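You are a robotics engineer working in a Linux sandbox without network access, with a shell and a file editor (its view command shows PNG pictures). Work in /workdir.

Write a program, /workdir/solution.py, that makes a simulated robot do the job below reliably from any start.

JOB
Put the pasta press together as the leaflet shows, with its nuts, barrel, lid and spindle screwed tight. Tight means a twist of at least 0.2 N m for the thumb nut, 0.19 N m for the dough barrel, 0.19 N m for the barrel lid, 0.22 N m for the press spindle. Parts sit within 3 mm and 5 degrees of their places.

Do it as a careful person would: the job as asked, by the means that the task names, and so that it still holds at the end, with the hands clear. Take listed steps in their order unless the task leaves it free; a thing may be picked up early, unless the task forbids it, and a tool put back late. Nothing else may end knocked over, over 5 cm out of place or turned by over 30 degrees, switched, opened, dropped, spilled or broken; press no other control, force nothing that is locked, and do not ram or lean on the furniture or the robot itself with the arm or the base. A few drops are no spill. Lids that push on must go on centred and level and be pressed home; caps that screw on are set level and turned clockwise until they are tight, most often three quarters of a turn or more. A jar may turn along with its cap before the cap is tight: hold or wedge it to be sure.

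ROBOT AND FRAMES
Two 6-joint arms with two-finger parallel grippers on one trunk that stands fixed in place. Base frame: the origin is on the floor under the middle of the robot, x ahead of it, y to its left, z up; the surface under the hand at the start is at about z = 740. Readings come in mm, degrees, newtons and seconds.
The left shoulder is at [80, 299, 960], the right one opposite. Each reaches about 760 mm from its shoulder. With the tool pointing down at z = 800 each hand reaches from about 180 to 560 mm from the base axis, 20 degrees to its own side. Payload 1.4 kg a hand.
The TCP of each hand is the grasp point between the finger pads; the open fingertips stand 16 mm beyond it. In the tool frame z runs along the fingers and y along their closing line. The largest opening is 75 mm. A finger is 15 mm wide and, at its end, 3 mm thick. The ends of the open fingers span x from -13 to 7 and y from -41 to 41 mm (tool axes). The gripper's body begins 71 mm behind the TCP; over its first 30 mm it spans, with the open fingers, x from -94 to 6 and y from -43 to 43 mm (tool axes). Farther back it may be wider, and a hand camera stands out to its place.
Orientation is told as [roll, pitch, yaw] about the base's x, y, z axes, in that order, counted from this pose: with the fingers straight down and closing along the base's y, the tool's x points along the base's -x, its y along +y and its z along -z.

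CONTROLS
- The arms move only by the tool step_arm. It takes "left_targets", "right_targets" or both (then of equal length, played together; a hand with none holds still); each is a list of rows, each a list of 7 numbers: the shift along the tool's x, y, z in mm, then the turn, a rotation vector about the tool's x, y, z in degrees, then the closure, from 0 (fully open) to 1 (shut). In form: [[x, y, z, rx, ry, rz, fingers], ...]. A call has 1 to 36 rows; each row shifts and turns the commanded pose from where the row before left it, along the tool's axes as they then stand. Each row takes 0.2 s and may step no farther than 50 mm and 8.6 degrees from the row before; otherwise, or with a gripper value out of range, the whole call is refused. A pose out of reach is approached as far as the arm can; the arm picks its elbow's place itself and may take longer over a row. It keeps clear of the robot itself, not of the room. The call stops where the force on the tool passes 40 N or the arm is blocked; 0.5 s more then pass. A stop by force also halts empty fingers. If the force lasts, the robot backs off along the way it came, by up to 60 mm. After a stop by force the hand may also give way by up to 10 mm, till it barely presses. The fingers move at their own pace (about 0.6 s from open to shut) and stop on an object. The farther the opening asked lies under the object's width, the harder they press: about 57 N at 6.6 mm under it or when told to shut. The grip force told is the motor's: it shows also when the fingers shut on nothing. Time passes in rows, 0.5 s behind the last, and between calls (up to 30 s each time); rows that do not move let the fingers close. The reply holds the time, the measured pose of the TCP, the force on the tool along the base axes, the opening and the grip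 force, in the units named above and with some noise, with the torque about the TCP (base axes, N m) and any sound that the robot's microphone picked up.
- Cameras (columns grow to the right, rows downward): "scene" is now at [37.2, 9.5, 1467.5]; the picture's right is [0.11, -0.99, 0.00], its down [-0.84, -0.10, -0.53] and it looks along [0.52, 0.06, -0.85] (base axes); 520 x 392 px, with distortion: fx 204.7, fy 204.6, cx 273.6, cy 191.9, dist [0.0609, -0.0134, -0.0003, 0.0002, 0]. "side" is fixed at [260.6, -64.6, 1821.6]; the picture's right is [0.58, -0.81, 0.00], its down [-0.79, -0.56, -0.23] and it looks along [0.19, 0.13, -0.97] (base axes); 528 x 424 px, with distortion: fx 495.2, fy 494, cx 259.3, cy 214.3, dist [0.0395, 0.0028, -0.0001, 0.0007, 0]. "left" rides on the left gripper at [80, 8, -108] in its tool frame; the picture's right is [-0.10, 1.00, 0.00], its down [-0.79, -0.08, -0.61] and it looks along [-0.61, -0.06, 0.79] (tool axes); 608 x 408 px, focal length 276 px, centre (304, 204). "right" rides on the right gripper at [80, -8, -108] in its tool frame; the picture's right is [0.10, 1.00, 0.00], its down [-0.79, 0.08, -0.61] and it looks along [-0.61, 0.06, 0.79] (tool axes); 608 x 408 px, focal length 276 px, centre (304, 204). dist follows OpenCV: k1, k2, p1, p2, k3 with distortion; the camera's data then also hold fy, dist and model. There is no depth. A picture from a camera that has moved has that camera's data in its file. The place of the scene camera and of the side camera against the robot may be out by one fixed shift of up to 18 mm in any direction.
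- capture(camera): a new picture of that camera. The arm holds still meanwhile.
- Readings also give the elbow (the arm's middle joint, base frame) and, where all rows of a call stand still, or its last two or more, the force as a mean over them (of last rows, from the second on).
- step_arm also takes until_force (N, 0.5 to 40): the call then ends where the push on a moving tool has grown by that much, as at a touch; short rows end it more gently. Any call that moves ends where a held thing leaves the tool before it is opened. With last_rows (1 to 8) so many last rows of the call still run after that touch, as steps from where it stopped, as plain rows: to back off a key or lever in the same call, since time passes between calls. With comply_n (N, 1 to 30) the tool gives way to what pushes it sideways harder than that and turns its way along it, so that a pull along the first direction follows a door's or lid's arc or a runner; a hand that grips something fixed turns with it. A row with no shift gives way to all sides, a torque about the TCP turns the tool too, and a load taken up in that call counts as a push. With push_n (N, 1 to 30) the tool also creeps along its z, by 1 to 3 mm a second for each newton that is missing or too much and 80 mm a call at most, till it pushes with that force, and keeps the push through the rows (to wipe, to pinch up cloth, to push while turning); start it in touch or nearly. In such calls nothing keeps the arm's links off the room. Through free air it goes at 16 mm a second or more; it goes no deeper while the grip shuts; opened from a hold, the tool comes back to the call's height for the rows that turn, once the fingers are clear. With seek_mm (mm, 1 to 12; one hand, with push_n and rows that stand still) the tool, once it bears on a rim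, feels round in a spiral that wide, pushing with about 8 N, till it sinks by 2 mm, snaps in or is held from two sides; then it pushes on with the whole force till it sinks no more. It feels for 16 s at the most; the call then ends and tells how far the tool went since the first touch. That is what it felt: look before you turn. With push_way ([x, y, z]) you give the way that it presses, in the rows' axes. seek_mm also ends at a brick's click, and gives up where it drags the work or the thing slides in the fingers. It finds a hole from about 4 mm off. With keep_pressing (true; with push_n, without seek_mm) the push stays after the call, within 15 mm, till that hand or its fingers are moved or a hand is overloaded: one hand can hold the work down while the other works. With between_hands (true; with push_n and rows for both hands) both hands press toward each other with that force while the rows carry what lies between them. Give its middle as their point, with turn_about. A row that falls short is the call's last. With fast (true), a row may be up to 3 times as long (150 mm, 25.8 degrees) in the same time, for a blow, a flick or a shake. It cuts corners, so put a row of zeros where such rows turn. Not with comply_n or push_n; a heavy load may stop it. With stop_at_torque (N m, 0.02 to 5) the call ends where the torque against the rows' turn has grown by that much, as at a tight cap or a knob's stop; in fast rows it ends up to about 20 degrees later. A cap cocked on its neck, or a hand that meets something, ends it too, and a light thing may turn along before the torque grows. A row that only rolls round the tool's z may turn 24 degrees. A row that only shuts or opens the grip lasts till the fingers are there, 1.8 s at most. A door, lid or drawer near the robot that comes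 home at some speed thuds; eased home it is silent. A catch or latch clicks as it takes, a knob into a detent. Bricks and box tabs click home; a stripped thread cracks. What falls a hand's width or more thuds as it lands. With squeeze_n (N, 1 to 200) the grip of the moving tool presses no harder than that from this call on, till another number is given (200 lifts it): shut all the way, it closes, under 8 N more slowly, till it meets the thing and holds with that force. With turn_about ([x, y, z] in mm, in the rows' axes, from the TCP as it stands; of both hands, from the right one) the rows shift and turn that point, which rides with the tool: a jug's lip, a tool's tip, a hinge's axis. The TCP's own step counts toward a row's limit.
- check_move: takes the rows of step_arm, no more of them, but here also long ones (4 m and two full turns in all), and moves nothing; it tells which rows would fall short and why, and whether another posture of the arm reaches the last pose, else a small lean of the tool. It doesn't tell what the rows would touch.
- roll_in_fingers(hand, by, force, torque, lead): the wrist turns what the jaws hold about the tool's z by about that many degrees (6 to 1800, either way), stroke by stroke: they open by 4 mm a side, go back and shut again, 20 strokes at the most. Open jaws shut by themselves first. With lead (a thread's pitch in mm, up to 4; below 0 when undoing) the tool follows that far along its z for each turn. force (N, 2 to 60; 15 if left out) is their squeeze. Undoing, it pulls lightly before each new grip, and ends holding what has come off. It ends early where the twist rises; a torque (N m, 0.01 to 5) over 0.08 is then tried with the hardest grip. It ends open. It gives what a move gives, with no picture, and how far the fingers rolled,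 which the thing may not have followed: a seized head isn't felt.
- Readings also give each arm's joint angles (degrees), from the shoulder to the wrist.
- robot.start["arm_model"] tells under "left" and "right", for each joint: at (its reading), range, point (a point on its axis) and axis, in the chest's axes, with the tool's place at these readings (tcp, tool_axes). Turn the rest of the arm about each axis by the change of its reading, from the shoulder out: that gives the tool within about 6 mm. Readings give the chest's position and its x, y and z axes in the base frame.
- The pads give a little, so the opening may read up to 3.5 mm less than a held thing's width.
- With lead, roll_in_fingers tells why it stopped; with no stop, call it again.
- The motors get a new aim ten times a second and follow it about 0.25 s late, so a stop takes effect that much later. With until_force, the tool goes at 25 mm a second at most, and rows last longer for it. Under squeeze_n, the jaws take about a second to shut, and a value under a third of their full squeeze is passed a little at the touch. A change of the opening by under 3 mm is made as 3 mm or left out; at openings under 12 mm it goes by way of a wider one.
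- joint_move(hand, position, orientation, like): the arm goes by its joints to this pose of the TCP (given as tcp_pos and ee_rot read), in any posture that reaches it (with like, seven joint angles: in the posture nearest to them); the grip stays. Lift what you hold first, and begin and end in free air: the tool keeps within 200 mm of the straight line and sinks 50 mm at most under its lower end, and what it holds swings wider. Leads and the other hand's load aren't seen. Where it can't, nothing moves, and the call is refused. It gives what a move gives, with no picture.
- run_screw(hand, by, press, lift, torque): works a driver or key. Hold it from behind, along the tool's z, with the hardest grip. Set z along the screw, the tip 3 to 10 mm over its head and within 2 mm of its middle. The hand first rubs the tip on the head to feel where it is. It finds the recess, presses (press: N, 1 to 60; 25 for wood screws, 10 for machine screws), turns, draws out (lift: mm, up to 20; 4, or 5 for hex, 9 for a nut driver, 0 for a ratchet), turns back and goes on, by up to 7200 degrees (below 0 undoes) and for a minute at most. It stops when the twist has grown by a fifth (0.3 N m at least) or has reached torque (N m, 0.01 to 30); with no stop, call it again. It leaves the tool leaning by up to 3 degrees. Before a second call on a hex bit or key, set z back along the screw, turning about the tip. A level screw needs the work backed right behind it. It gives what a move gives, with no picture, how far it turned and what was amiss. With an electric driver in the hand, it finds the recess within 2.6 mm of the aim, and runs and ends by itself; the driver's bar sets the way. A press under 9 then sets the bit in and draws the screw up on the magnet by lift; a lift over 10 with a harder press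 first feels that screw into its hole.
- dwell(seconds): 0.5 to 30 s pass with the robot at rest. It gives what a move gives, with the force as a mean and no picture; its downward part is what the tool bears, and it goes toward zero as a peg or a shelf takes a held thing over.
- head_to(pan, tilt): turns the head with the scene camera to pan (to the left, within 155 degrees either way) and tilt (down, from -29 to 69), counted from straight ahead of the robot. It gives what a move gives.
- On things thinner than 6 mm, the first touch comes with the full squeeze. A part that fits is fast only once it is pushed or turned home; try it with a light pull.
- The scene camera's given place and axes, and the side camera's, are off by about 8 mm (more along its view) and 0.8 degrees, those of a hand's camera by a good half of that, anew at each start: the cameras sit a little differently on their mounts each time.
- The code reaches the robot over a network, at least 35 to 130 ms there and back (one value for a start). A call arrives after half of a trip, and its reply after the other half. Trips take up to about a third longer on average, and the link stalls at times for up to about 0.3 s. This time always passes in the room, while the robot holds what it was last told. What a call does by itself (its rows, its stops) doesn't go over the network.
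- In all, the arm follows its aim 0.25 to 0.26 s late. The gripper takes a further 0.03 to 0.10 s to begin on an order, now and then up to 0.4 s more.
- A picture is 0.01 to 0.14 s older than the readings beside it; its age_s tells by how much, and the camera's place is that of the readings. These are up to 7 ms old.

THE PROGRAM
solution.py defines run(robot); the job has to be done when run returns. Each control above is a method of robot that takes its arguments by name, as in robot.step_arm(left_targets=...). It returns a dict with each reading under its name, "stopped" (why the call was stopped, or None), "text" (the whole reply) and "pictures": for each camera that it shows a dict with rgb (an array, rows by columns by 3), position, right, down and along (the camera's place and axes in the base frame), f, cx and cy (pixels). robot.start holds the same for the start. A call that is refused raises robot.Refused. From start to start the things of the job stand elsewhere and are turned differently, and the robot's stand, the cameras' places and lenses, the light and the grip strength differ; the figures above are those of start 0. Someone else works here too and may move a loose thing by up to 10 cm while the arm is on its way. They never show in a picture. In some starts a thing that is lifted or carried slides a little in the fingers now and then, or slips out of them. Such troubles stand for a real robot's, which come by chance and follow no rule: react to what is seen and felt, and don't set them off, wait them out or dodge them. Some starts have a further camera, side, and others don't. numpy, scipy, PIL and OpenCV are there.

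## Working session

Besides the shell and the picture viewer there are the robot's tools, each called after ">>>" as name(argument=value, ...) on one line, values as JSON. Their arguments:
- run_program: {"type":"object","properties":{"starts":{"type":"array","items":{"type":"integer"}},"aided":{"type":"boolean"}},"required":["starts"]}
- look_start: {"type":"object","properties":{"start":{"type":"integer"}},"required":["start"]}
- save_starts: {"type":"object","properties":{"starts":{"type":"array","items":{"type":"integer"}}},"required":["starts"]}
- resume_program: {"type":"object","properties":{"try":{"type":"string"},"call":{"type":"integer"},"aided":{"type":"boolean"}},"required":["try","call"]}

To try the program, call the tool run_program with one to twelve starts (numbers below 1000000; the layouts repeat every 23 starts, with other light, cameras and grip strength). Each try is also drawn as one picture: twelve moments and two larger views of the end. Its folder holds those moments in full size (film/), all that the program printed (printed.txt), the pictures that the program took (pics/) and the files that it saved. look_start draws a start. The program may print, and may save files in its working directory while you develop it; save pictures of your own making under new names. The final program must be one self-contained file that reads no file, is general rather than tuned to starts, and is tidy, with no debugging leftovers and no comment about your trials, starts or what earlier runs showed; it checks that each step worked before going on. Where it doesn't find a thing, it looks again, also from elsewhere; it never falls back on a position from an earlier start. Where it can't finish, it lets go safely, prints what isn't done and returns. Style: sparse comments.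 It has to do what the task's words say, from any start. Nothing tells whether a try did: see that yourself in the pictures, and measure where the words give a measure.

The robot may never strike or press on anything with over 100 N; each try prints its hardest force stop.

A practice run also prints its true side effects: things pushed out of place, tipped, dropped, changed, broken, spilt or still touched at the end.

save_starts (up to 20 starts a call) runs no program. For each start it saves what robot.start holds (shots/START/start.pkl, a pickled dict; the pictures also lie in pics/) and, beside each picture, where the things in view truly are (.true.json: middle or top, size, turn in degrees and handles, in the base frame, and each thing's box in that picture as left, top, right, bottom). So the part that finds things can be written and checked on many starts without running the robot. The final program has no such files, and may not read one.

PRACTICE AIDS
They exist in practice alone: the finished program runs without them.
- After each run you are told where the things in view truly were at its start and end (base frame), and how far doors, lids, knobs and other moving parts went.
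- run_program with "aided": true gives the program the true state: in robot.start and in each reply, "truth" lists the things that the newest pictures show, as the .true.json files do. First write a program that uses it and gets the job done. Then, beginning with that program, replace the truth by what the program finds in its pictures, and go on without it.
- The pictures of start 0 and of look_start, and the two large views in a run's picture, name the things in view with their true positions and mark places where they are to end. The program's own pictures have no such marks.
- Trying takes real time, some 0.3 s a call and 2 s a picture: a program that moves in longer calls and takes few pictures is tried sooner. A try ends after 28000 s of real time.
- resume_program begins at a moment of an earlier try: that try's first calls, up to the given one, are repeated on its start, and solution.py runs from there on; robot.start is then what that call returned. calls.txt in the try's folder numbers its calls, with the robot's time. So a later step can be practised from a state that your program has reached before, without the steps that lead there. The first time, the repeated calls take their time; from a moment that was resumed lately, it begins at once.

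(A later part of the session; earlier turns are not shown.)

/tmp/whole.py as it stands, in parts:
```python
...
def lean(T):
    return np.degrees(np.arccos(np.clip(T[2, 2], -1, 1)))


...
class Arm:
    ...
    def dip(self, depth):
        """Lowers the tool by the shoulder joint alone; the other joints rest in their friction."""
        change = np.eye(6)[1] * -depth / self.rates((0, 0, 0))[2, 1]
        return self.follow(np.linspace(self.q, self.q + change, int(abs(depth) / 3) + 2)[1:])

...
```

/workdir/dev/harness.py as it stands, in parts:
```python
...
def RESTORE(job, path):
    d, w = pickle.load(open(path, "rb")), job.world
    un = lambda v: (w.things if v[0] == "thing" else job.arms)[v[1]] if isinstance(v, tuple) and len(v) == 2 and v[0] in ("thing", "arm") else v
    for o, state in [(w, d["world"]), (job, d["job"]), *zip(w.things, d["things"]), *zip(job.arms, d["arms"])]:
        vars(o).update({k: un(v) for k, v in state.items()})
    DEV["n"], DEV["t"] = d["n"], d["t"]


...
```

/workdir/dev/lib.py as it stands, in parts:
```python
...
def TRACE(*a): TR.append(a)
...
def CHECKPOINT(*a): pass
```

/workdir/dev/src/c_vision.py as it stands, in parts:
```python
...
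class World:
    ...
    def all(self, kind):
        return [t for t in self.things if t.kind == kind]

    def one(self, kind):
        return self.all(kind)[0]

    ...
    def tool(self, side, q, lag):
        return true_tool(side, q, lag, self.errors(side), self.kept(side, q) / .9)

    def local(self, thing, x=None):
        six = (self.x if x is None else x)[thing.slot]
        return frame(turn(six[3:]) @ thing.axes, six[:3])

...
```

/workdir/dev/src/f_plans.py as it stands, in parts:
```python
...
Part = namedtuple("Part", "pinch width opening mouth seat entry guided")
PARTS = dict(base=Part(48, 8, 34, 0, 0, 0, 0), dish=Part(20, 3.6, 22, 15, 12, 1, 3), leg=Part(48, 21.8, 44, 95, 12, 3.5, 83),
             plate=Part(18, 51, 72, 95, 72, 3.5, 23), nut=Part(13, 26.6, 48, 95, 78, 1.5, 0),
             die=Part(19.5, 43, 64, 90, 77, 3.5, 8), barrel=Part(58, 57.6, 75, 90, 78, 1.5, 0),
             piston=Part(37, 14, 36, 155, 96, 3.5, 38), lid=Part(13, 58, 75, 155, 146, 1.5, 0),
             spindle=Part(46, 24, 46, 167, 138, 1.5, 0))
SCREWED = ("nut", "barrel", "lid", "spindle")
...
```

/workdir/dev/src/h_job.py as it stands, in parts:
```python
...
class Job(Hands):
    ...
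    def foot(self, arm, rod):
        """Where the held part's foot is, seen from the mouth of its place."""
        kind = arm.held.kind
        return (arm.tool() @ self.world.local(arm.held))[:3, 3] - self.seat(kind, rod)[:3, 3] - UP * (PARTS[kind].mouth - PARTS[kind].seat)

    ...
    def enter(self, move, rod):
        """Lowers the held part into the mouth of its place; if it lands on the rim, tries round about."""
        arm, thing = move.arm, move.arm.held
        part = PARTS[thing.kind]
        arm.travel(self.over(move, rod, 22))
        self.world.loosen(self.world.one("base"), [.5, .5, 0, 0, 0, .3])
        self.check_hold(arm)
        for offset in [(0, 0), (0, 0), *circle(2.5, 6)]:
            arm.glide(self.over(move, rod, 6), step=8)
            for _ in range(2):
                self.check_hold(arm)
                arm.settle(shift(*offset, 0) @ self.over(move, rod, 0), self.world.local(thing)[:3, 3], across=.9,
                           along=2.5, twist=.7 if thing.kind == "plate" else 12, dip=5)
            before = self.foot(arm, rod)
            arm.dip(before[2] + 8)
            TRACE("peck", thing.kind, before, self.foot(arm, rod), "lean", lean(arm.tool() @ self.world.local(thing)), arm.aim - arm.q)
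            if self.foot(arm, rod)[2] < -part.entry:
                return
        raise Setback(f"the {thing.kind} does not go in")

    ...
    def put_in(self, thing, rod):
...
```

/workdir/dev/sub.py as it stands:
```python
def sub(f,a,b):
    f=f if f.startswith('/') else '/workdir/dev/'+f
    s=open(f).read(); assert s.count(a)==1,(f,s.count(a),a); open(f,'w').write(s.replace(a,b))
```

```bash
cd /workdir/dev; cat src/b_shapes.py src/c_vision.py
```

```text
# ---------------------------------------------------------------- the parts

class Shape:
    """Edges and bulk of a part in its own frame, whose origin is the middle of its foot."""

    def __init__(self, rings=(), bars=(), tubes=(), patches=(), period=0):
        self.rings = rings      # x, y, radius, z
        self.bars = bars        # one end, other end, radius
        self.tubes = tubes      # x, y, inner radius, outer radius, foot, top
        self.patches = patches  # colour, inner radius, outer radius, z
        self.period = period    # the turn after which it looks the same; 0 if round
        self.radius = max((np.hypot(t[0], t[1]) + t[3] for t in tubes), default=0)
        self.core = self.radius if self.radius > 80 else min(self.radius, 33)
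        self.height = max((t[5] for t in tubes), default=0)


def post(radius, foot, top, x=0, y=0):
    return (x, y, foot), (x, y, top), radius


RODS = circle(66, 3, 90)
ARM_EDGES = [(rz(a) @ [y, 36, 6], rz(a) @ [y, 57, 6], 0) for a in (0, 120, 240) for y in (-10, 10)]
DISC = Shape([(0, 0, 81.6, 11.2), (0, 0, 81.7, 1)], [], [(0, 0, 0, 81.6, 0, 11.2)], [("red", 40, 78, 12)])
SHAPES = {
    "base": Shape(DISC.rings + [(x, y, 3.5, 95) for x, y in RODS], [post(4, 14, 93, x, y) for x, y in RODS],
                  DISC.tubes + [(x, y, 0, 3.7, 0, 95) for x, y in RODS], DISC.patches, 120),
    "dish": Shape([(0, 0, 49.8, 26), (0, 0, 46.2, 26), (0, 0, 46.2, 6)], [],
                  [(0, 0, 46.2, 49.8, 21, 26), (0, 0, 0, 31, 0, 9), (0, 0, 43, 46.2, 6, 21), (0, 0, 0, 45, 6, 9)],
                  [("white", 0, 44, 26)]),
    "leg": Shape([(0, 0, 10.9, 60), (0, 0, 4.5, 60), (0, 0, 10.9, 0)], [post(10.9, 0, 60)],
                 [(0, 0, 0, 10.9, 0, 60)], [("wood", 6, 10, 60), ("dark", 0, 3, 60)]),
    "plate": Shape([(x, y, r, 6) for x, y in RODS for r in (5, 12.5)] + [(0, 0, 22.5, 18), (0, 0, 25.5, 18)],
                   ARM_EDGES,
                   [(0, 0, 22.5, 25.5, 0, 18), (0, 0, 19, 33.5, 0, 6)]
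                   + [(k * x, k * y, 0, r, 0, 6) for x, y in RODS for k, r in ((1, 12.5), (.66, 10))],
                   [("steel", 24, 32, 10)], 120),
    "nut": Shape([(0, 0, 13.3, 14), (0, 0, 4, 14), (0, 0, 13.3, 0)], [], [(0, 0, 0, 13.3, 0, 14)],
                 [("brass", 6, 12, 14), ("dark", 0, 2.5, 14)]),
    "die": Shape([(0, 0, 21.5, 17.5), (0, 0, 21.5, 0)], [], [(0, 0, 0, 21.5, 0, 17.5)],
                 [("brass", 17, 20, 18), ("brass", 0, 7, 18), ("spotted", 11, 14, 18)]),
    "barrel": Shape([(0, 0, 22.6, 77), (0, 0, 28.8, 68)], [],
                    [(0, 0, 22.6, 25.5, 0, 77), (0, 0, 22.6, 28.8, 0, 68)],
                    [("steel", 23, 26, 77), ("dark", 0, 19, 77)]),
    "piston": Shape([(0, 0, 21.8, 19.3), (0, 0, 22, 0), (0, 0, 6.5, 41)], [post(7, 20, 40)],
                    [(0, 0, 0, 21.8, 0, 19.3), (0, 0, 0, 6.5, 0, 41)], [("white", 0, 19, 20)]),
    "lid": Shape([(0, 0, 29, 16), (0, 0, 29, 0), (0, 0, 5.2, 21)], [],
                 [(0, 0, 0, 29, 0, 16), (0, 0, 0, 12, 0, 21)], [("red", 8, 26, 16)]),
    "spindle": Shape([(0, 0, 11.8, 55)], [((13 * s, 0, 44), (31 * s, 0, 44), 6) for s in (1, -1)] + [post(4.5, 3, 31)],
                     [(0, 0, 0, 4.3, 0, 33), (0, 0, 0, 12, 33, 55)] + [(x, 0, 0, 5.5, 39, 49) for x in (-27, -17, 17, 27)],
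                     [("steel", 0, 10, 55)], 180),
    "holder": Shape([(0, 0, 5.7, 30), (0, 0, 27.6, 28.5), (0, 0, 27.6, 0)], [], [(0, 0, 0, 27.6, 0, 28.5)],
                    [("wood", 9, 25, 30), ("dark", 0, 3.5, 30)]),
}

# A finger's corners in the tool frame; y counts outward from its pad.
FINGER = np.array([[8.2, 0, 11.4], [7.3, 2.4, 13.3], [5, 1.7, 16.5], [-2.1, 0, 16.5], [-4, 2, 16.5], [-17.9, 0, -2],
                   [-47.8, 0, -48], [8.5, 0, -64], [8.9, 6.4, -16], [9.1, 21.8, -53], [8, 23.5, -64]])


def finger_edges(gap):
    ends = [(FINGER[1], FINGER[8]), (FINGER[8], FINGER[9]), (FINGER[0], FINGER[1])]
    if gap > 60:
        ends += [(FINGER[3], FINGER[5]), (FINGER[5], FINGER[6])]
    return Shape(bars=[((a + [0, gap / 2, 0]) * [1, s, 1], (b + [0, gap / 2, 0]) * [1, s, 1], 0)
                       for a, b in ends for s in (1, -1)])


def hidden(points, eye, tubes, skin=.35):
    """Which points the tubes hide from the eye."""
    out = np.zeros(len(points), bool)
    d = eye - points
    dz = np.where(abs(d[:, 2]) < 1e-6, 1e-6, d[:, 2])
    a = (d[:, :2] ** 2).sum(1) + 1e-9
    for x, y, inner, outer, foot, top in tubes:
        p = points[:, :2] - [x, y]
        t0, t1 = (foot + skin - points[:, 2]) / dz, (top - skin - points[:, 2]) / dz
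        b, c = (p * d[:, :2]).sum(1), (p ** 2).sum(1)
        root = np.sqrt(np.maximum(b * b - a * (c - (outer - skin) ** 2), 0))
        enter = np.maximum(np.maximum(np.minimum(t0, t1), (-b - root) / a), 0)
        leave = np.minimum(np.minimum(np.maximum(t0, t1), (root - b) / a), 1)
        hit = enter < leave
        if inner:
            far = np.maximum(c + 2 * b * enter + a * enter ** 2, c + 2 * b * leave + a * leave ** 2)
            hit &= far > (inner + skin) ** 2
        out |= hit
    return out


def outline(shape, eye, step):
    """Points on the shape's edges as seen from the eye, and the edges' directions there."""
    points, ways = [], []
    for x, y, radius, z in shape.rings:
        spokes = circle(1, int(np.clip(6.3 * radius / step, 10, 90)))
        points.append(np.c_[radius * spokes + [x, y], np.full(len(spokes), z)])
        ways.append(np.c_[-spokes[:, 1], spokes[:, 0], np.zeros(len(spokes))])
    for a, b, radius in shape.bars:
        a, way = np.array(a, float), np.subtract(b, a)
        axis = way / norm(way)
        off = eye - a - axis * ((eye - a) @ axis)
        if norm(off) < 1.5 * radius + 1:
            continue
        seen = norm(way) * norm(off) / norm(eye - a)
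        along = a + np.linspace(0, 1, int(np.clip(seen / step, 2, 20)) + 2)[1:-1, None] * way
        c = radius / norm(off)
        for s in (1, -1) if radius else (1,):
            points.append(along + c * (c * off + s * np.sqrt(1 - c * c) * cross(axis, off)))
            ways.append(np.tile(axis, (len(along), 1)))
    points, ways = np.concatenate(points), np.concatenate(ways)
    shown = ~hidden(points, eye, shape.tubes)
    return points[shown], ways[shown]


# ---------------------------------------------------------------- pictures

MAP_CORNER, MAP_SIZE, CELL = np.array([110.0, -690.0]), (375, 640), 2.0
SCATTER = np.random.default_rng(0).normal(size=(1200, 6))


def ramp(value, low, high):
    return np.clip((value - low) / (high - low), 0, 1)


class Picture:
    """A hand camera's picture with the readings of its arm."""

    def __init__(self, shot, side, q, lag, gap):
        self.side, self.q, self.lag, self.gap = side, q, lag, gap
        self.f, self.centre = shot["f"], np.array([shot["cx"], shot["cy"]]) - .5
        self.image = cv2.GaussianBlur(np.float32(shot["rgb"][:300]), (0, 0), .7)  # below lies the gripper
        dx, dy = (cv2.Sobel(self.image, -1, i, 1 - i, scale=1 / 8) for i in (1, 0))
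        self.slopes = np.dstack([(dx * dx).sum(2), (dx * dy).sum(2), (dy * dy).sum(2)])
        self.camera = self.on_tool = self.clear = self.maps = None

    def prepare(self, camera, on_tool):
        self.camera, self.on_tool = camera, on_tool
        fingers = np.zeros(self.image.shape[:2], np.uint8)
        for s in (1, -1):
            corners = self.pixels(apply(inv(on_tool), (FINGER + [0, self.gap / 2, 0]) * [1, s, 1]))
            for part in (corners[:9], corners[6:]):
                cv2.fillConvexPoly(fingers, cv2.convexHull(np.round(part).astype(np.int32)), 1)
        self.clear = 1 - cv2.dilate(fingers, np.ones((7, 7), np.uint8))
        self.clear[-3:] = self.clear[:3] = self.clear[:, :3] = self.clear[:, -3:] = 0

    def colour(self, name):
        """How much each pixel is of that colour, from 0 to 255, judged against the table's."""
        if self.maps is None:
            log = np.log(self.image + 8)
            tones = np.dstack([log[..., 0] - log[..., 1], log[..., 2] - log[..., 1], log[..., 1]])
            wooden = (tones[..., 0] - tones[..., 1] > .22) & (tones[..., 1] < -.1) & (self.clear > 0)
            a, b, light = cv2.split(tones - np.median(tones[wooden] if wooden.any() else tones[0], 0))
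            grey = ramp(b - a, .2, .4)
            maps = dict(red=ramp(a, .15, .35), steel=grey * ramp(light, -1.3, -.9), white=grey * ramp(light, -.2, .05),
                        brass=ramp(-b - 1.4 * a, .12, .25), dark=ramp(-light, .2, .55),
                        spotted=ramp(cv2.morphologyEx(light, cv2.MORPH_BLACKHAT, np.ones((15, 15))), .2, .5),
                        wood=ramp(-np.hypot(a, b), -.2, -.1) * ramp(light, -.6, -.35))
            maps["spotted"] = cv2.dilate(maps["spotted"], np.ones((3, 3)))
            self.maps = {key: np.uint8(255 * value) for key, value in maps.items()}
        return self.maps[name]

    def from_above(self, image, z):
        """The picture laid on the level plane at height z, in the cells of the table's map."""
        back = inv(self.camera) @ shift(*MAP_CORNER, z) @ np.diag([CELL, CELL, 1, 1])
        K = np.array([[self.f, 0, self.centre[0]], [0, self.f, self.centre[1]], [0, 0, 1]])
        flat = cv2.warpPerspective(image, K @ back[:3, [1, 0, 3]], MAP_SIZE[::-1],
                                   flags=cv2.INTER_LINEAR | cv2.WARP_INVERSE_MAP)
        depth = back[2, 0] * np.arange(MAP_SIZE[0])[:, None] + back[2, 1] * np.arange(MAP_SIZE[1]) + back[2, 3]
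        return np.float32(flat) * ((depth > 30) & (depth < 600))

    def pixels(self, X):
        return X[..., :2] / np.maximum(X[..., 2:], 1) * self.f + self.centre

    def on_plane(self, pixel, z):
        ray = self.camera[:3, :3] @ np.r_[(pixel - self.centre) / self.f, 1]
        return self.camera[:3, 3] + ray * (z - self.camera[2, 3]) / min(ray[2], -1e-3)

    @staticmethod
    def sample(image, u):
        grid = np.clip(u, -999, 9999).astype(np.float32).reshape(-1, u.shape[-2], 2)
        return cv2.remap(image, grid, None, cv2.INTER_LINEAR).reshape(u.shape[:-1] + image.shape[2:])

    def visible(self, X, blockers):
        shown = (X[:, 2] > 30) & (self.sample(self.clear, self.pixels(X)) > 0)
        for shape, A in blockers:
            back = inv(A)
            shown &= ~hidden(apply(back, X), back[:3, 3], shape.tubes)
        return shown

    def edges(self, shape, A, blockers=None):
        """The visible outline of a shape at A: camera points, pixels and pixel normals."""
        points, ways = outline(shape, inv(A)[:3, 3], 3 * norm(A[:3, 3]) / self.f)
        X, ways = apply(A, points), ways @ A[:3, :3].T
        if blockers is not None:
            shown = self.visible(X, blockers)
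            X, ways = X[shown], ways[shown]
        u = self.pixels(X)
        t = self.pixels(X + .1 * ways) - u
        return X, u, np.c_[-t[:, 1], t[:, 0]] / (norm(t, axis=1, keepdims=True) + 1e-9)

    def support(self, u, n):
        """How well the picture's edges follow each point of an outline, up to 1; u may be a stack of outlines."""
        s = self.sample(self.slopes, u)
        across = s[..., 0] * n[:, 0] ** 2 + 2 * s[..., 1] * n[:, 0] * n[:, 1] + s[..., 2] * n[:, 1] ** 2
        total = s[..., 0] + s[..., 2]
        return (2 * across - total) / (total + 1e-3) * np.sqrt(total) / (np.sqrt(total) + 8)

    def best_shift(self, u, n, spread):
        """The shift of an outline, within the covariance spread, that fits best, and its support."""
        reach = int(min(3 * np.sqrt(spread.diagonal().max()), 45)) + 1
        grid = np.mgrid[-reach:reach + 1, -reach:reach + 1].reshape(2, -1).T
        far = (grid @ np.linalg.inv(spread) * grid).sum(1)
        grid, far = grid[far <= 10], far[far <= 10]
        thin = slice(None, None, 1 + len(u) * len(grid) // 300000)
        scores = self.support(u[thin] + grid[:, None], n[thin]).mean(1)
        best = np.argmax(scores - .008 * far)
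        return grid[best], scores[best]

    def best_twist(self, u, n, rates, spread):
        """The change of pose, within the covariance spread, that lays an outline best on the picture's edges."""
        thin = slice(None, None, 1 + len(u) // 100)
        u, n, rates = u[thin], n[thin], rates[thin]
        profiles = self.support(u + np.arange(-14, 14.1, .5)[:, None, None] * n, n)
        profiles -= .5 * cv2.blur(profiles, (1, 9))
        values, axes = np.linalg.eigh(spread)
        root, draws = axes * np.sqrt(np.maximum(values, 0)), np.zeros((1, 6))
        for width in (1.3, .6, .3, .15):
            draws = draws[np.arange(len(SCATTER)) % len(draws)] + width * SCATTER
            index = np.clip(np.round(2 * draws @ (rates @ root).T + 28), 0, 56).astype(int)
            scores = profiles[index, np.arange(len(u))].mean(1) - .002 * (draws ** 2).sum(1)
            draws = draws[np.argsort(-scores)[:int(30 * width)]]
        return root @ draws[0]

    def edge_offsets(self, u, n, width):
        """How far along its normal the nearest strong edge lies from each point, and how clear it is."""
        steps = np.arange(-np.ceil(2.2 * width) - 1.5, np.ceil(2.2 * width) + 1.6, .5)
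        colours = self.sample(self.image, u[:, None] + steps[None, :, None] * n[:, None])
        slope = norm(colours[:, 2:] - colours[:, :-2], axis=2)
        peak = (slope[:, 1:-1] >= slope[:, :-2]) & (slope[:, 1:-1] >= slope[:, 2:])
        i, j = np.arange(len(u)), (np.sqrt(slope[:, 1:-1]) * peak * np.exp(-.5 * (steps[2:-2] / width) ** 2)).argmax(1)
        a, b, c = slope[i, j], slope[i, j + 1], slope[i, j + 2]
        offsets = steps[j + 2] + .25 * np.clip((a - c) / np.minimum(a - 2 * b + c, -1e-3), -1, 1)
        return offsets, np.clip((b - 3) / 12, 0, 1) * peak[i, j]


class Thing:
    def __init__(self, kind, index):
        self.kind, self.shape, self.slot = kind, SHAPES[kind], slice(index, index + 6)
        self.parent = None  # None on the table, a side while held, or the thing it is fixed to
        self.axes = np.eye(3)
        self.known = self.fitted = False
        self.match = None


class World:
    """One Kalman filter over both arms' errors and the places of all things."""
    COUNTS = dict(base=1, dish=1, leg=3, plate=1, nut=3, die=1, barrel=1, piston=1, lid=1, spindle=1, holder=1)

    def __init__(self):
        size = len(ERROR_MEAN)
        self.slots = {1: np.arange(size), -1: np.arange(size, 2 * size)}
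        kinds = [kind for kind, count in self.COUNTS.items() for _ in range(count)]
        self.things = [Thing(kind, 2 * size + 6 * i) for i, kind in enumerate(kinds)]
        self.x = np.r_[ERROR_MEAN, ERROR_MEAN, np.zeros(6 * len(kinds))]
        self.P = np.diag(np.r_[ERROR_SPREAD, ERROR_SPREAD, np.zeros(6 * len(kinds))] ** 2)
        self.seen_from = {1: np.zeros(6), -1: np.zeros(6)}
        self.strangers = []  # tubes round whatever else stands on the table

    def all(self, kind):
        return [t for t in self.things if t.kind == kind]

    def one(self, kind):
        return self.all(kind)[0]

    def errors(self, side, x=None):
        return (self.x if x is None else x)[self.slots[side]]

    def kept(self, side, q):
        """The share of the local rest that carries over from the last picture to the posture q."""
        return .9 * np.exp(-norm(q - self.seen_from[side]) / 25)

    def tool(self, side, q, lag):
        return true_tool(side, q, lag, self.errors(side), self.kept(side, q) / .9)

    def local(self, thing, x=None):
        six = (self.x if x is None else x)[thing.slot]
        return frame(turn(six[3:]) @ thing.axes, six[:3])

    def pose(self, thing, x=None):
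        T = self.local(thing, x)
        return self.pose(thing.parent, x) @ T if isinstance(thing.parent, Thing) else T

    def place(self, thing, T, spread, parent=None):
        thing.parent, thing.axes, thing.known = parent, T[:3, :3].copy(), True
        self.x[thing.slot] = np.r_[T[:3, 3], 0, 0, 0]
        self.P[thing.slot] = self.P[:, thing.slot] = 0
        self.loosen(thing, spread)

    def stand(self, thing, xy, yaw, spread, yaw_spread=5):
        self.place(thing, frame(rz(yaw), [xy[0], xy[1], TABLE]),
                   [spread, spread, .1, .03, .03, yaw_spread if thing.shape.period else 0])

    def loosen(self, thing, spread):
        self.P[thing.slot, thing.slot] += np.diag(np.square(spread))

    def doubt(self, share):
        """Takes back some certainty before the same pictures are used again."""
        for slot in self.slots.values():
            self.P[slot, slot] += (share * ERROR_SPREAD) ** 2

    def cameras(self, pic, x):
        errors = self.errors(pic.side, x)
        on_tool = mount(pic.side, errors)
        return true_tool(pic.side, pic.q, pic.lag, errors) @ on_tool, on_tool

    def in_camera(self, thing, cameras, x):
        """A thing's frame as the camera has it; None stands for the fingers."""
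        if thing is None:
            return inv(cameras[1])
        return inv(cameras[thing.parent in (1, -1)]) @ self.pose(thing, x)

    def twists(self, pic, things, x):
        """For each thing, how its place before the camera changes with the filter's state."""
        here = self.cameras(pic, x)
        moved = [(i, self.cameras(pic, x + .01 * (np.arange(len(x)) == i))) for i in self.slots[pic.side]]
        out = {}
        for thing in things:
            B, back = np.zeros((6, len(x))), inv(self.in_camera(thing, here, x))
            own = [t for t in (thing, getattr(thing, "parent", None)) if isinstance(t, Thing)]
            changes = [(i, self.in_camera(thing, c, x)) for i, c in moved]
            changes += [(i, self.in_camera(thing, here, x + .01 * (np.arange(len(x)) == i)))
                        for t in own for i in range(t.slot.start, t.slot.stop)]
            for i, A in changes:
                D = A @ back
                B[:, i] = np.r_[D[:3, 3], (D[2, 1] - D[1, 2]) / 2, (D[0, 2] - D[2, 0]) / 2, (D[1, 0] - D[0, 1]) / 2] * 100
            out[thing] = B
        return out

    def scene(self, pic, x=None):
        """The frames of the known things before the camera."""
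        cameras = (pic.camera, pic.on_tool) if x is None else self.cameras(pic, x)
        frames = {t: self.in_camera(t, cameras, x) for t in self.things if t.known and t.parent != -pic.side}
        return {t: A for t, A in frames.items() if A[2, 3] > 20}

    @staticmethod
    def blockers(frames, A, shape, but=None):
        def near(t, B):
            apart = norm(cross(A[:3, 3], B[:3, 3])) / max(norm(A[:3, 3]), norm(B[:3, 3]))
            return apart < shape.radius + shape.height + t.shape.radius + t.shape.height
        return [(t.shape, B) for t, B in frames.items() if t is not but and near(t, B)]

    def observe(self, pic):
        """Fits the known things to a picture. Each thing's match tells how well it fits, None if unseen."""
        rest = self.slots[pic.side][REST]
        kept = self.kept(pic.side, pic.q)
        self.x[rest] *= kept
        self.P[rest] *= kept
        self.P[:, rest] *= kept
        self.P[rest, rest] += (1 - kept ** 2) * ERROR_SPREAD[REST] ** 2
        self.seen_from[pic.side] = pic.q
        pic.prepare(*self.cameras(pic, self.x))
        for thing in self.things:
            thing.match = None
        frames = self.scene(pic)
        shown = [t for t, A in frames.items()
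                 if A[2, 3] < 650 and len(pic.edges(t.shape, A, self.blockers(frames, A, t.shape, t))[0]) >= 12]
        shown.sort(key=lambda t: -t.shape.radius / norm(frames[t][:3, 3]))
        if not any(t.parent == pic.side for t in self.things):
            shown.insert(0, None)
        while shown:
            x, P, matches = self.fit(pic, shown)
            for thing in filter(None, shown):
                thing.match = matches[thing]
            poor = [t for t in shown if matches[t] < .5]
            if not poor:
                self.x, self.P = x, P
                break
            shown.remove(min(poor, key=matches.get))
        pic.prepare(*self.cameras(pic, self.x))

    def outlines(self, pic, things, x):
        frames, cameras = self.scene(pic, x), self.cameras(pic, x)
        for thing in things:
            A = self.in_camera(thing, cameras, x)
            if thing is None:
                X, u, n = pic.edges(finger_edges(pic.gap), A)
                yield thing, X[u[:, 1] < 290], u[u[:, 1] < 290], n[u[:, 1] < 290]
            else:
                yield thing, *pic.edges(thing.shape, A, self.blockers(frames, A, thing.shape, thing))

    def fit(self, pic, things):
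        def rates(X, n):
            G = np.c_[n * pic.f / X[:, 2:], -(n * X[:, :2]).sum(1) * pic.f / X[:, 2] ** 2]
            return np.c_[G, np.cross(X, G)]

        x, P, twists = self.x.copy(), self.P.copy(), self.twists(pic, things, self.x)
        for thing, B in twists.items():
            _, X, u, n = next(self.outlines(pic, [thing], x))
            if len(X) < 8:
                continue
            J = rates(np.tile(X.mean(0), (2, 1)), np.eye(2)) @ B
            spread = J @ P @ J.T
            if spread.trace() > 18:
                step, support = pic.best_shift(u, n, spread)
                if support > .15:
                    gain = P @ J.T @ np.linalg.inv(spread + 4 * np.eye(2))
                    x, P = x + gain @ step, P - gain @ J @ P
                    _, X, u, n = next(self.outlines(pic, [thing], x))
            G, spread = rates(X, n), B @ P @ B.T
            if len(X) >= 8 and (G @ spread * G).sum(1).mean() > .5:
                H = 15 * G.T @ G / len(G)
                gain = P @ B.T @ np.linalg.inv(np.eye(6) + H @ spread) @ H
                x, P = x + gain @ pic.best_twist(u, n, G, spread), P - gain @ B @ P
        matches = dict.fromkeys(things, 0.0)
        for width in (1.8, 1.3, 1):
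            lines = [(t, rates(X, n) @ twists[t], *pic.edge_offsets(u, n, width))
                     for t, X, u, n in self.outlines(pic, things, x) if len(X) >= 8]
            if not lines:
                break
            J, e = np.vstack([line[1] for line in lines]), np.concatenate([line[2] for line in lines])
            # Neighbouring points share their errors, so a thing counts as a few points only.
            w = np.concatenate([line[3] * min(1, 25 / len(line[3])) for line in lines]) / (.45 * width) ** 2
            used = np.flatnonzero(abs(J).sum(0))
            J, before = J[:, used], (x - self.x)
            change = before
            for _ in range(3):
                W = w / (1 + ((e - J @ (change - before)[used]) / (.6 * width)) ** 2)
                H = J.T @ (J * W[:, None])
                gain = self.P[:, used] @ np.linalg.inv(np.eye(len(used)) + H @ self.P[np.ix_(used, used)])
                change = gain @ (J.T @ (W * (e + J @ before[used])))
            x, P = self.x + change, self.P - gain @ H @ self.P[used]
            for thing, Jt, et, wt in lines:
                matches[thing] = np.mean(wt * (abs(et - Jt @ (change - before)) < 1))
        return x, (P + P.T) / 2, matches
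```

```bash
cd /workdir/dev; cat src/d_finding.py harness.py lib.py exp/x4.py exp/x1.py build.py
```

```text
# ---------------------------------------------------------------- finding things

def annulus(inner, outer):
    reach = int(outer / CELL) + 1
    r = CELL * np.hypot(*np.mgrid[-reach:reach + 1, -reach:reach + 1])
    kernel = np.float32(ramp(r - inner, -1, 1) * ramp(outer - r, -1, 1) if inner else ramp(outer - r, -1, 1))
    return kernel / kernel.sum()


def hints(pic, shape):
    """Places on the table where the picture has the colours of a shape."""
    def share(name, inner, outer, z):
        kernel = annulus(inner, outer)
        seen = cv2.filter2D(pic.from_above(pic.clear, TABLE + z), -1, kernel)
        return cv2.filter2D(pic.from_above(pic.colour(name) * pic.clear, TABLE + z), -1, kernel) / (255 * np.maximum(seen, .7))

    score = np.prod([share(*patch) for patch in shape.patches], 0)
    name, _, outer, z = shape.patches[0]
    if name != "wood":
        score *= 1 - .9 * share(name, 1.2 * outer + 7, 1.2 * outer + 15, z)
    score = cv2.GaussianBlur(score, (0, 0), 1)
    cells = np.argwhere((score == cv2.dilate(score, np.ones((13, 13)))) & (score > .25))
    return sorted(((score[tuple(c)], MAP_CORNER + CELL * c) for c in cells), key=lambda hint: -hint[0])[:8]


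def likeness(world, pic, shape, T, slack, frames):
    """How well a shape near the frame T explains a picture, with the shift that it asks for; None if unseen."""
    A = inv(pic.camera) @ T
    middle = apply(A, [[0, 0, shape.patches[0][3]]])
    if not 40 < middle[0, 2] < 600 or norm(pic.pixels(middle) - pic.centre) > 330:
        return None
    X, u, n = pic.edges(shape, A)
    blockers = world.blockers(frames, A, shape)
    shown = pic.visible(X, blockers)
    if shown.mean() < .65:
        return None
    step, support = pic.best_shift(u[shown], n[shown], np.eye(2) * (slack * pic.f / middle[0, 2]) ** 2)

    def share(name, inner, outer, z, blockers):
        spots = np.vstack([circle(inner + (outer - inner) * k, 12, 60 * k) for k in (.2, .5, .8)])
        X = apply(A, np.c_[spots, np.full(len(spots), z)])
        X = X[pic.visible(X, blockers)]
        return pic.sample(pic.colour(name), pic.pixels(X) + step).mean() / 255 if len(X) >= 6 else .6

    colours = min(share(*patch, blockers) for patch in shape.patches)
    ground = share("wood", shape.radius + 5, shape.radius + 15, 0, blockers + [(shape, A)])
    top = apply(pic.camera, middle[0])
    step = (pic.on_plane(pic.pixels(middle)[0] + step, top[2]) - top)[:2]
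    return max(support, 0) * (.25 + .75 * colours) * ramp(ground, 0, .6), step


def standing(xy, yaw=0):
    return frame(rz(yaw), [xy[0], xy[1], TABLE])


def verdict(world, scenes, shape, xy, yaw, slack):
    """The score of a place over all pictures, and the place made better."""
    fits = [fit for pic, frames in scenes if (fit := likeness(world, pic, shape, standing(xy, yaw), slack, frames))]
    if not fits:
        return 0, xy, yaw
    scores = np.array([fit[0] for fit in fits])
    score = (scores ** 2).sum() / (scores.sum() + .1) * min(1, .3 + np.mean(scores > .2))
    return score, xy + np.average([fit[1] for fit in fits], 0, scores ** 3 + 1e-9), yaw


def best_turn(world, pics, shape, xy, slack):
    scenes = [(pic, {}) for pic in sorted(pics, key=lambda pic: norm(pic.camera[:2, 3] - xy))[:10]]
    yaws = np.arange(0, shape.period, 4)
    rough = max((verdict(world, scenes, shape, xy, yaw, slack) for yaw in yaws), key=lambda v: v[0])
    return max((verdict(world, scenes, shape, xy, rough[2] + d, slack) for d in range(-2, 3)), key=lambda v: v[0])[2]


def candidates(world, pics, kind, slack):
    """Likely places of one kind of part, as (score, xy, yaw)."""
    shape, scenes = SHAPES[kind], [(pic, world.scene(pic)) for pic in pics]
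    taken = [(world.pose(t)[:2, 3], t.shape.core) for t in world.things if t.known and t.parent is None]
    tried, found = [], []
    for _, xy, pic in sorted(((*hint, pic) for pic in pics for hint in hints(pic, shape)), key=lambda h: -h[0]):
        if any(norm(xy - p) < r for p, r in taken) or sum(norm(xy - p) < 6 + slack for p in tried) > 1:
            continue
        tried.append(xy)
        yaws = np.arange(0, shape.period or 1, max(shape.period // 18, 1))
        score, xy, yaw = max((verdict(world, [(pic, {})], shape, xy, yaw, 2.5) for yaw in yaws), key=lambda v: v[0])
        if score > .15:
            found.append(verdict(world, scenes, shape, xy, yaw, slack))
    return found


def locate(world, pics, slack, least=.3):
    """Gives the things whose places are not known the best free candidates."""
    kinds = {t.kind for t in world.things if not t.known}
    found = [(*c, kind) for kind in kinds for c in candidates(world, pics, kind, slack)]
    taken = []
    for score, xy, yaw, kind in sorted(found, key=lambda c: -c[0]):
        shape, missing = SHAPES[kind], [t for t in world.all(kind) if not t.known]
        if missing and score > least and all(norm(xy - p) > .8 * (r + shape.core) for p, r in taken):
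            world.stand(missing[0], xy, best_turn(world, pics, shape, xy, 1.5) if shape.period else 0, slack + 1)
            taken.append((xy, shape.core))


def calibrate(world, pics):
    """Learns the arms' errors and the parts' places together, beginning with the base's red disc."""
    def go_through():
        for pic in sorted(pics, key=lambda pic: norm(pic.camera[:3, 3] - world.pose(base)[:3, 3])):
            world.observe(pic)

    base = world.one("base")
    for pic in pics:
        world.observe(pic)
    spots = [xy for pic in pics for score, xy in hints(pic, DISC)[:1] if score > .5]
    if not spots:
        return
    base.shape = DISC
    world.stand(base, np.median(spots, 0), 0, 25)
    for slack, least in ((5, .45), (2, .3), (1.5, .3)):
        go_through()
        go_through()
        locate(world, pics, slack, least)
        world.doubt(.3)
        if slack == 2:
            base.shape, xy = SHAPES["base"], world.pose(base)[:2, 3]
            world.stand(base, xy, best_turn(world, pics, base.shape, xy, 1), 2, 2)
    go_through()


# ================================================================ development harness
import os, pickle, sys, time, traceback
cv2.setNumThreads(1)
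np.set_printoptions(precision=2, suppress=True, linewidth=200, legacy="1.25")
_LOG = open("out.txt", "w", buffering=1)
os.makedirs("ov", exist_ok=True)
DEV = dict(n=0, t=0.0, truth=[], rig=None, robot=None)
NAME = {'pasta press base': 'base', 'pasta dish': 'dish', 'three-armed plate': 'plate', 'wooden leg': 'leg', 'pasta die': 'die',
        'dough piston': 'piston', 'dough barrel': 'barrel', 'barrel lid': 'lid', 'press spindle': 'spindle', 'thumb nut': 'nut',
        'spindle holder': 'holder'}


def TRACE(*a):
    a = [round(float(v), 2) if isinstance(v, (float, np.floating)) else v for v in a]
    print(f"{DEV['t']:.0f}s #{DEV['n']}", *a, file=_LOG)


_call = Rig.call


def _traced_call(self, control, **k):
    DEV["rig"] = self
    try:
        r = _call(self, control, **k)
    except Exception as e:
        DEV["n"] += 1
        TRACE("REFUSED", control, e)
        raise
    DEV["n"] += 1
    DEV["t"] = r.get("time", DEV["t"])
    DEV["reply"] = r
    if r.get("truth"):
        DEV["truth"] = r["truth"]
    if r["stopped"]:
        TRACE("STOPPED", control, r["stopped"])
    for line in r["text"].splitlines():
        if "sound" in line or "microphone" in line or "hear" in line:
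            TRACE("SOUND", line)
    if control not in ("step_arm", "capture", "joint_move", "dwell") or "seek_mm" in k:
        TRACE("TEXT", " | ".join(l for l in r["text"].splitlines() if not l.startswith(("left_", "right_", "chest", "head", "time")))[:500])
    return r


Rig.call = _traced_call
_send, SENDS = Arm.send, []


def _logged_send(self, aims, **options):
    before, aim = self.q, self.aim
    out = _send(self, aims, **options)
    SENDS.append((sys._getframe(1).f_code.co_name, self.side, DEV["n"], before, aim, np.array(aims), self.q, self.held and self.held.kind, self.force, self.moment))
    return out


Arm.send = _logged_send
_look = Arm.look
os.makedirs("st", exist_ok=True)


def _saved_look(self):
    pic = _look(self)
    if getattr(self.rig, "free", None) is not None:
        d = _plain(self.rig, ("free",))
        d["world"]["P"] = np.float32(d["world"]["P"])
        pickle.dump(dict(d, pic=(pic.side, pic.q, pic.lag, pic.gap, pic.f), truth=DEV["truth"],
                         png=cv2.imencode(".png", DEV["reply"]["pictures"][self.name]["rgb"][:300])[1]), open(f"st/{DEV['n']:04d}.pkl", "wb"))
    return pic


Arm.look = _saved_look


def save_overlay(w, pic, name):
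    im = cv2.resize(np.uint8(pic.image[:, :, ::-1]), None, fx=2, fy=2, interpolation=cv2.INTER_CUBIC)
    for t, X, u, n in w.outlines(pic, list(w.scene(pic)), w.x):
        for p in u:
            cv2.circle(im, tuple(int(v) for v in (p + .5) * 2), 1, (0, 255, 0) if (t.match or 0) >= .5 else (255, 0, 255), -1)
    cv2.putText(im, name, (5, 22), 0, .8, (0, 0, 255), 2)
    cv2.imwrite(f"ov/{name}.jpg", im)


def SHOW(job, pic):
    w = job.world
    save_overlay(w, pic, f"{DEV['n']:04d}")
    TRACE("look", " ".join(f"{t.kind}{'*' * (t.parent in (1, -1))}:{t.match:.2f}" for t in w.things if t.match is not None))


def TRUTH(kind):
    return " ".join(f"({t['centre'][0]:.0f},{t['centre'][1]:.0f} z{t['foot_top_z'][0] - 740:.0f}-{t['foot_top_z'][1] - 740:.0f} yaw{t['yaw']:.0f} tilt{t['tilt']})"
                    for t in DEV["truth"] if NAME.get(t["name"]) == kind and (kind == "base" or t["foot_top_z"][0] > 741))


def _plain(job, skip=()):
    w = job.world
    index = {t: i for i, t in enumerate(w.things)}
    ref = lambda v: ("thing", index[v]) if isinstance(v, Thing) else ("arm", job.arms.index(v)) if isinstance(v, Arm) else v
    pack = lambda o, skip: {k: ref(v) for k, v in vars(o).items() if k not in skip}
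    return dict(n=DEV["n"], t=DEV["t"], world=pack(w, ("things",)), things=[pack(t, ("shape",)) for t in w.things],
                arms=[pack(a, ("rig", "world")) for a in job.arms], job=pack(job, ("robot", "world", "arms", "pictures") + skip))


def CHECKPOINT(job, label):
    pickle.dump(_plain(job), open(f"ck_{DEV['n']:04d}.pkl", "wb"))
    TRACE("CHECKPOINT", label)


def RESTORE(job, path):
    d, w = pickle.load(open(path, "rb")), job.world
    un = lambda v: (w.things if v[0] == "thing" else job.arms)[v[1]] if isinstance(v, tuple) and len(v) == 2 and v[0] in ("thing", "arm") else v
    for o, state in [(w, d["world"]), (job, d["job"]), *zip(w.things, d["things"]), *zip(job.arms, d["arms"])]:
        vars(o).update({k: un(v) for k, v in state.items()})
    DEV["n"], DEV["t"] = d["n"], d["t"]


def guarded(body):
    def run(robot):
        DEV["robot"] = robot
        t0 = time.process_time()
        try:
            body(robot)
        except Exception:
            traceback.print_exc(file=_LOG)
            print("CRASH", traceback.format_exc()[-150:])
        pickle.dump(SENDS, open("sends.pkl", "wb"))
        TRACE("END cpu", round(time.process_time() - t0))
    return run
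import glob,pickle,sys,time
_src=''.join(open(f).read() for f in sorted(glob.glob('/workdir/dev/src/[a-z]_*.py')))
open('/tmp/whole.py','w').write(_src)
exec(compile(_src,'/tmp/whole.py','exec'))
TR=[]
def TRACE(*a): TR.append(a)
np.set_printoptions(legacy="1.25")
np.set_printoptions(precision=2,suppress=True,linewidth=190)
NAME={'pasta press base':'base','pasta dish':'dish','three-armed plate':'plate','wooden leg':'leg','pasta die':'die','dough piston':'piston','dough barrel':'barrel','barrel lid':'lid','press spindle':'spindle','thumb nut':'nut','spindle holder':'holder'}
def read_pose(r,h): return frame(Rotation.from_euler('xyz',r[h+'_ee_rot'],degrees=True).as_matrix()@DOWN,r[h+'_tcp_pos'])
def truth_of(t):
    xy=np.array(t['centre'][:2],float)
    if 'plate' in t['name']: xy+=(rz(t['yaw'])@[0,-17.5,0])[:2]
    return NAME.get(t['name']),xy,t['yaw']
def load_old(d):
    log=pickle.load(open(d+'/log.pkl','rb')); pics=[]; truth={}
    for n,k,r in log:
        if 'left_tcp_pos' in r: last=r
        for t in r.get('truth',[]): truth[t['name'],tuple(t['centre'][:2])]=t
        if n=='capture' and k['camera'] in SIDES:
            h=k['camera']; s=SIDES[h]; q=inverse(s,read_pose(last,h)); c=k['cmd'][h]
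            pics.append(Picture(r['pictures'][h],s,q,q-inverse(s,frame(c[1],c[0])),last[h+'_finger_gap']))
    return pics,[truth_of(t) for t in truth.values() if t['name'] in NAME]
def overlay(w,pic,sc=2,fingers=True):
    im=cv2.resize(np.uint8(pic.image[:,:,::-1]),None,fx=sc,fy=sc,interpolation=cv2.INTER_CUBIC)
    for t,X,u,n in w.outlines(pic,[None]*fingers+list(w.scene(pic)),w.x):
        for p in u: cv2.circle(im,tuple(int(v) for v in (p+.5)*sc),1 if sc>1.4 else 0,(0,255,0) if t is None or (t.match or 0)>=.5 else (255,0,255),-1)
    return im
def grid(ims,cols,out='/tmp/a.png'):
    ims=ims+[ims[0]*0]*(-len(ims)%cols); cv2.imwrite(out,np.vstack([np.hstack(ims[i:i+cols]) for i in range(0,len(ims),cols)]))
import json
def layout(s):
    T={}
    for f in glob.glob(f'/workdir/shots/{s}/pics/*.true.json'):
        d=json.load(open(f)); d=d if isinstance(d,list) else d.get('things',d)
        for t in d: T[t['name'],tuple(t['centre'][:2])]=t
    return list(T.values())
def world_of(s):
    w=World()
    for t in layout(s):
        if t['name'] in NAME:
            k,xy,yaw=truth_of(t); th=[u for u in w.all(k) if not u.known]
            if th: w.stand(th[0],xy,yaw,1)
    return w
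class FakeRobot: pass
def restore(path):
    d=pickle.load(open(path,'rb')); job=Job.__new__(Job); job.world=w=World(); job.arms=[Arm(job,n) for n in SIDES]
    un=lambda v:(w.things if v[0]=="thing" else job.arms)[v[1]] if isinstance(v,tuple) and len(v)==2 and v[0] in("thing","arm") else v
    for o,state in [(w,d["world"]),(job,d["job"]),*zip(w.things,d["things"]),*zip(job.arms,d["arms"])]: vars(o).update({k:un(v) for k,v in state.items()})
    w.P=np.float64(w.P); return job,d
def replay(run,n):
    """the job as it stood before picture n was used, and that picture"""
    run=glob.glob(f'/workdir/runs/{run}*')[0]; job,d=restore(f'{run}/st/{n:04d}.pkl'); side,q,lag,gap,f=d['pic']
    pic=Picture(dict(rgb=cv2.imdecode(d['png'],1),f=f,cx=304,cy=204),side,q,lag,gap); job.truth=d['truth']
    return job,pic
def SHOW(*a): pass
def CHECKPOINT(*a): pass
def run(robot):
    job = Job(robot)
    RESTORE(job, "/workdir/runs/014_start5/ck_0109.pkl")
    w = job.world
    for leg in w.all("leg"): w.loosen(leg, [4, 4, 0, 0, 0, 0])
    job.put_in(w.one("dish"), 0)
    CHECKPOINT(job, "dish")
    for rod, leg in enumerate(w.all("leg")):
        job.put_in(leg, rod)
        CHECKPOINT(job, "leg")
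    job.put_in(w.one("plate"), 0)
    CHECKPOINT(job, "plate")
def run(robot):
    job = Hands(robot)
    job.survey()
    CHECKPOINT(job, "survey")
    TRACE("missing", [t.kind for t in job.world.things if not t.known])
    job.bring_base()
    TRACE("base", job.world.pose(job.world.one("base"))[:2, 3], TRUTH("base"))
"""build.py final | dev [experiment.py] : writes /workdir/solution.py"""
import glob,sys,re
src=''.join(open(f).read() for f in sorted(glob.glob('/workdir/dev/src/[a-z]_*.py')))
if sys.argv[1]=='final':
    src=''.join(l for l in src.splitlines(True) if not re.match(r'\s*(TRACE|SHOW|CHECKPOINT)\(',l))
    assert not re.search('TRACE|SHOW|CHECKPOINT|TRUTH',src)
else:
    src+=open('/workdir/dev/harness.py').read()
    if len(sys.argv)>2: src+='\n\n'+open(sys.argv[2]).read()
    src+='\n\nrun = guarded(run)\n'
compile(src,'solution.py','exec')
open('/workdir/solution.py','w').write(src)
```

```bash
cd /workdir/dev; cat > /tmp/e.py <<'EOF'
from sub import sub
sub('src/f_plans.py','''PARTS = dict(base=Part(48, 8, 34, 0, 0, 0, 0), dish=Part(20, 3.6, 22, 15, 12, 1, 3), leg=Part(48, 21.8, 44, 95, 12, 3.5, 83),
             plate=Part(18, 51, 72, 95, 72, 3.5, 23), nut=Part(13, 26.6, 48, 95, 78, 1.5, 0),
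             die=Part(19.5, 43, 64, 90, 77, 3.5, 8), barrel=Part(58, 57.6, 75, 90, 78, 1.5, 0),
             piston=Part(37, 14, 36, 155, 96, 3.5, 38), lid=Part(13, 58, 75, 155, 146, 1.5, 0),
             spindle=Part(46, 24, 46, 167, 138, 1.5, 0))''','''PARTS = dict(base=Part(48, 8, 34, 0, 0, 0, 0), dish=Part(20, 3.6, 22, 17, 14, 1, 3), leg=Part(48, 21.8, 44, 95, 14, 3.5, 81),
             plate=Part(18, 51, 72, 95, 74, 3.5, 21), nut=Part(13, 26.6, 48, 95, 80, 1.5, 0),
             die=Part(19.5, 43, 64, 92, 79, 3.5, 8), barrel=Part(58, 57.6, 75, 92, 80, 1.5, 0),
             piston=Part(37, 14, 36, 157, 98, 3.5, 38), lid=Part(13, 58, 75, 157, 148, 1.5, 0),
             spindle=Part(46, 24, 46, 169, 140, 1.5, 0))''')
sub('src/h_job.py','''            arm.dip(before[2] + 8)
            TRACE("peck", thing.kind, before, self.foot(arm, rod), "lean", lean(arm.tool() @ self.world.local(thing)), arm.aim - arm.q)
            if self.foot(arm, rod)[2] < -part.entry:
                return
''','''            for depth in (before[2] + 8, 12):
                arm.dip(depth)
                TRACE("peck", thing.kind, before, self.foot(arm, rod), "lean", lean(arm.tool() @ self.world.local(thing)), arm.aim - arm.q)
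                if self.foot(arm, rod)[2] < -part.entry:
                    return
''')
EOF
python /tmp/e.py; cat > exp/x4.py <<'EOF'
def run(robot):
    job = Job(robot)
    RESTORE(job, "/workdir/runs/018_start5/ck_0181.pkl")
    w = job.world
    for rod, leg in list(enumerate(w.all("leg")))[1:]:
        job.put_in(leg, rod)
        CHECKPOINT(job, "leg")
    job.put_in(w.one("plate"), 0)
    CHECKPOINT(job, "plate")
EOF
python build.py dev exp/x4.py; tail -3 /workdir/runs/018_start5/calls.txt; sed -n 178,184p /workdir/runs/018_start5/calls.txt | cut -c1-200; ls /workdir/runs
```

```text
252 321.9 s capture
253 323.0 s step_arm
254 324.8 s step_arm
178 252.0 s step_arm
179 253.1 s step_arm
180 254.7 s step_arm
181 254.8 s capture
182 257.1 s step_arm
183 257.2 s capture
184 258.5 s step_arm
003_start1
004_start0
005_start0
005_start14
005_start5
006_start0
006_start13
006_start2
007_start0
007_start5
008_start0
008_start1
008_start10
008_start11
008_start2
008_start3
008_start4
008_start5
008_start6
008_start7
008_start8
008_start9
009_start0
009_start4
010_start0
010_start21
010_start3
011_start0
011_start21
011_start3
012_start0
013_start5
014_start12
014_start5
015_start5
016_start5
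017_start5
018_start5Traceback (most recent call last):
  File "/tmp/e.py", line 1, in <module>
    from sub import sub
ModuleNotFoundError: No module named 'sub'
```

```bash
cd /workdir/dev; PYTHONPATH=. python /tmp/e.py && python build.py dev exp/x4.py; grep -n "export\|PYTHONPATH" ~/.bashrc | head
```

```text
grep: /workdir/.bashrc: No such file or directory
```

>>> resume_program(try="018_start5", call=181, aided=true)

```text
start 5: the program ran to its end; ended at 382 s after 111 calls; force stops 0; side effects: none; picture: runs/019_start5/film.png
truly, at the start (base frame, mm): pasta press base middle [520.0, -18.0, 787.0], turned -89.0 degrees; pasta dish middle [522.0, 347.0, 753.0], turned 10.0 degrees; three-armed plate middle [646.0, -216.0, 749.0], turned -86.0 degrees; wooden leg middle [345.0, -135.0, 770.0], turned -58.0 degrees; wooden leg middle [495.0, -211.0, 770.0], turned -118.0 degrees; wooden leg middle [537.0, -143.0, 770.0], turned -24.0 degrees; pasta die middle [408.0, 126.0, 749.0], turned 35.0 degrees; dough piston middle [658.0, 56.0, 761.0], turned 170.0 degrees; dough barrel middle [528.0, 226.0, 778.0], turned -5.0 degrees; barrel lid middle [661.0, 302.0, 751.0], turned 166.0 degrees; press spindle middle [388.0, -368.0, 767.0], turned 114.0 degrees; thumb nut middle [421.0, -464.0, 747.0], turned -34.0 degrees; thumb nut middle [380.0, -206.0, 747.0], turned -32.0 degrees; thumb nut middle [439.0, -169.0, 747.0], turned 22.0 degrees; spindle holder middle [525.0, -365.0, 755.0], turned -90.0 degrees; small reamer cone middle [565.0, -545.0, 760.0], turned -90.0 degrees
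truly, at the end (base frame, mm): pasta press base middle [300.0, -16.0, 787.0], turned 20.0 degrees; pasta dish middle [300.0, -16.0, 767.0], turned -33.0 degrees; three-armed plate middle [308.0, -32.0, 831.0], turned -99.0 degrees; wooden leg middle [365.0, -28.0, 784.0], turned -44.0 degrees; wooden leg middle [257.0, -68.0, 784.0], turned -92.0 degrees; wooden leg middle [277.0, 45.0, 784.0], turned 4.0 degrees; pasta die middle [408.0, 126.0, 749.0], turned 35.0 degrees; dough piston middle [658.0, 56.0, 761.0], turned 170.0 degrees; dough barrel middle [528.0, 226.0, 778.0], turned -5.0 degrees; barrel lid middle [661.0, 302.0, 751.0], turned 166.0 degrees; press spindle middle [388.0, -368.0, 767.0], turned 114.0 degrees; thumb nut middle [421.0, -464.0, 747.0], turned -34.0 degrees; thumb nut middle [380.0, -206.0, 747.0], turned -32.0 degrees; thumb nut middle [439.0, -169.0, 747.0], turned 22.0 degrees; spindle holder middle [525.0, -365.0, 755.0], turned -90.0 degrees
```

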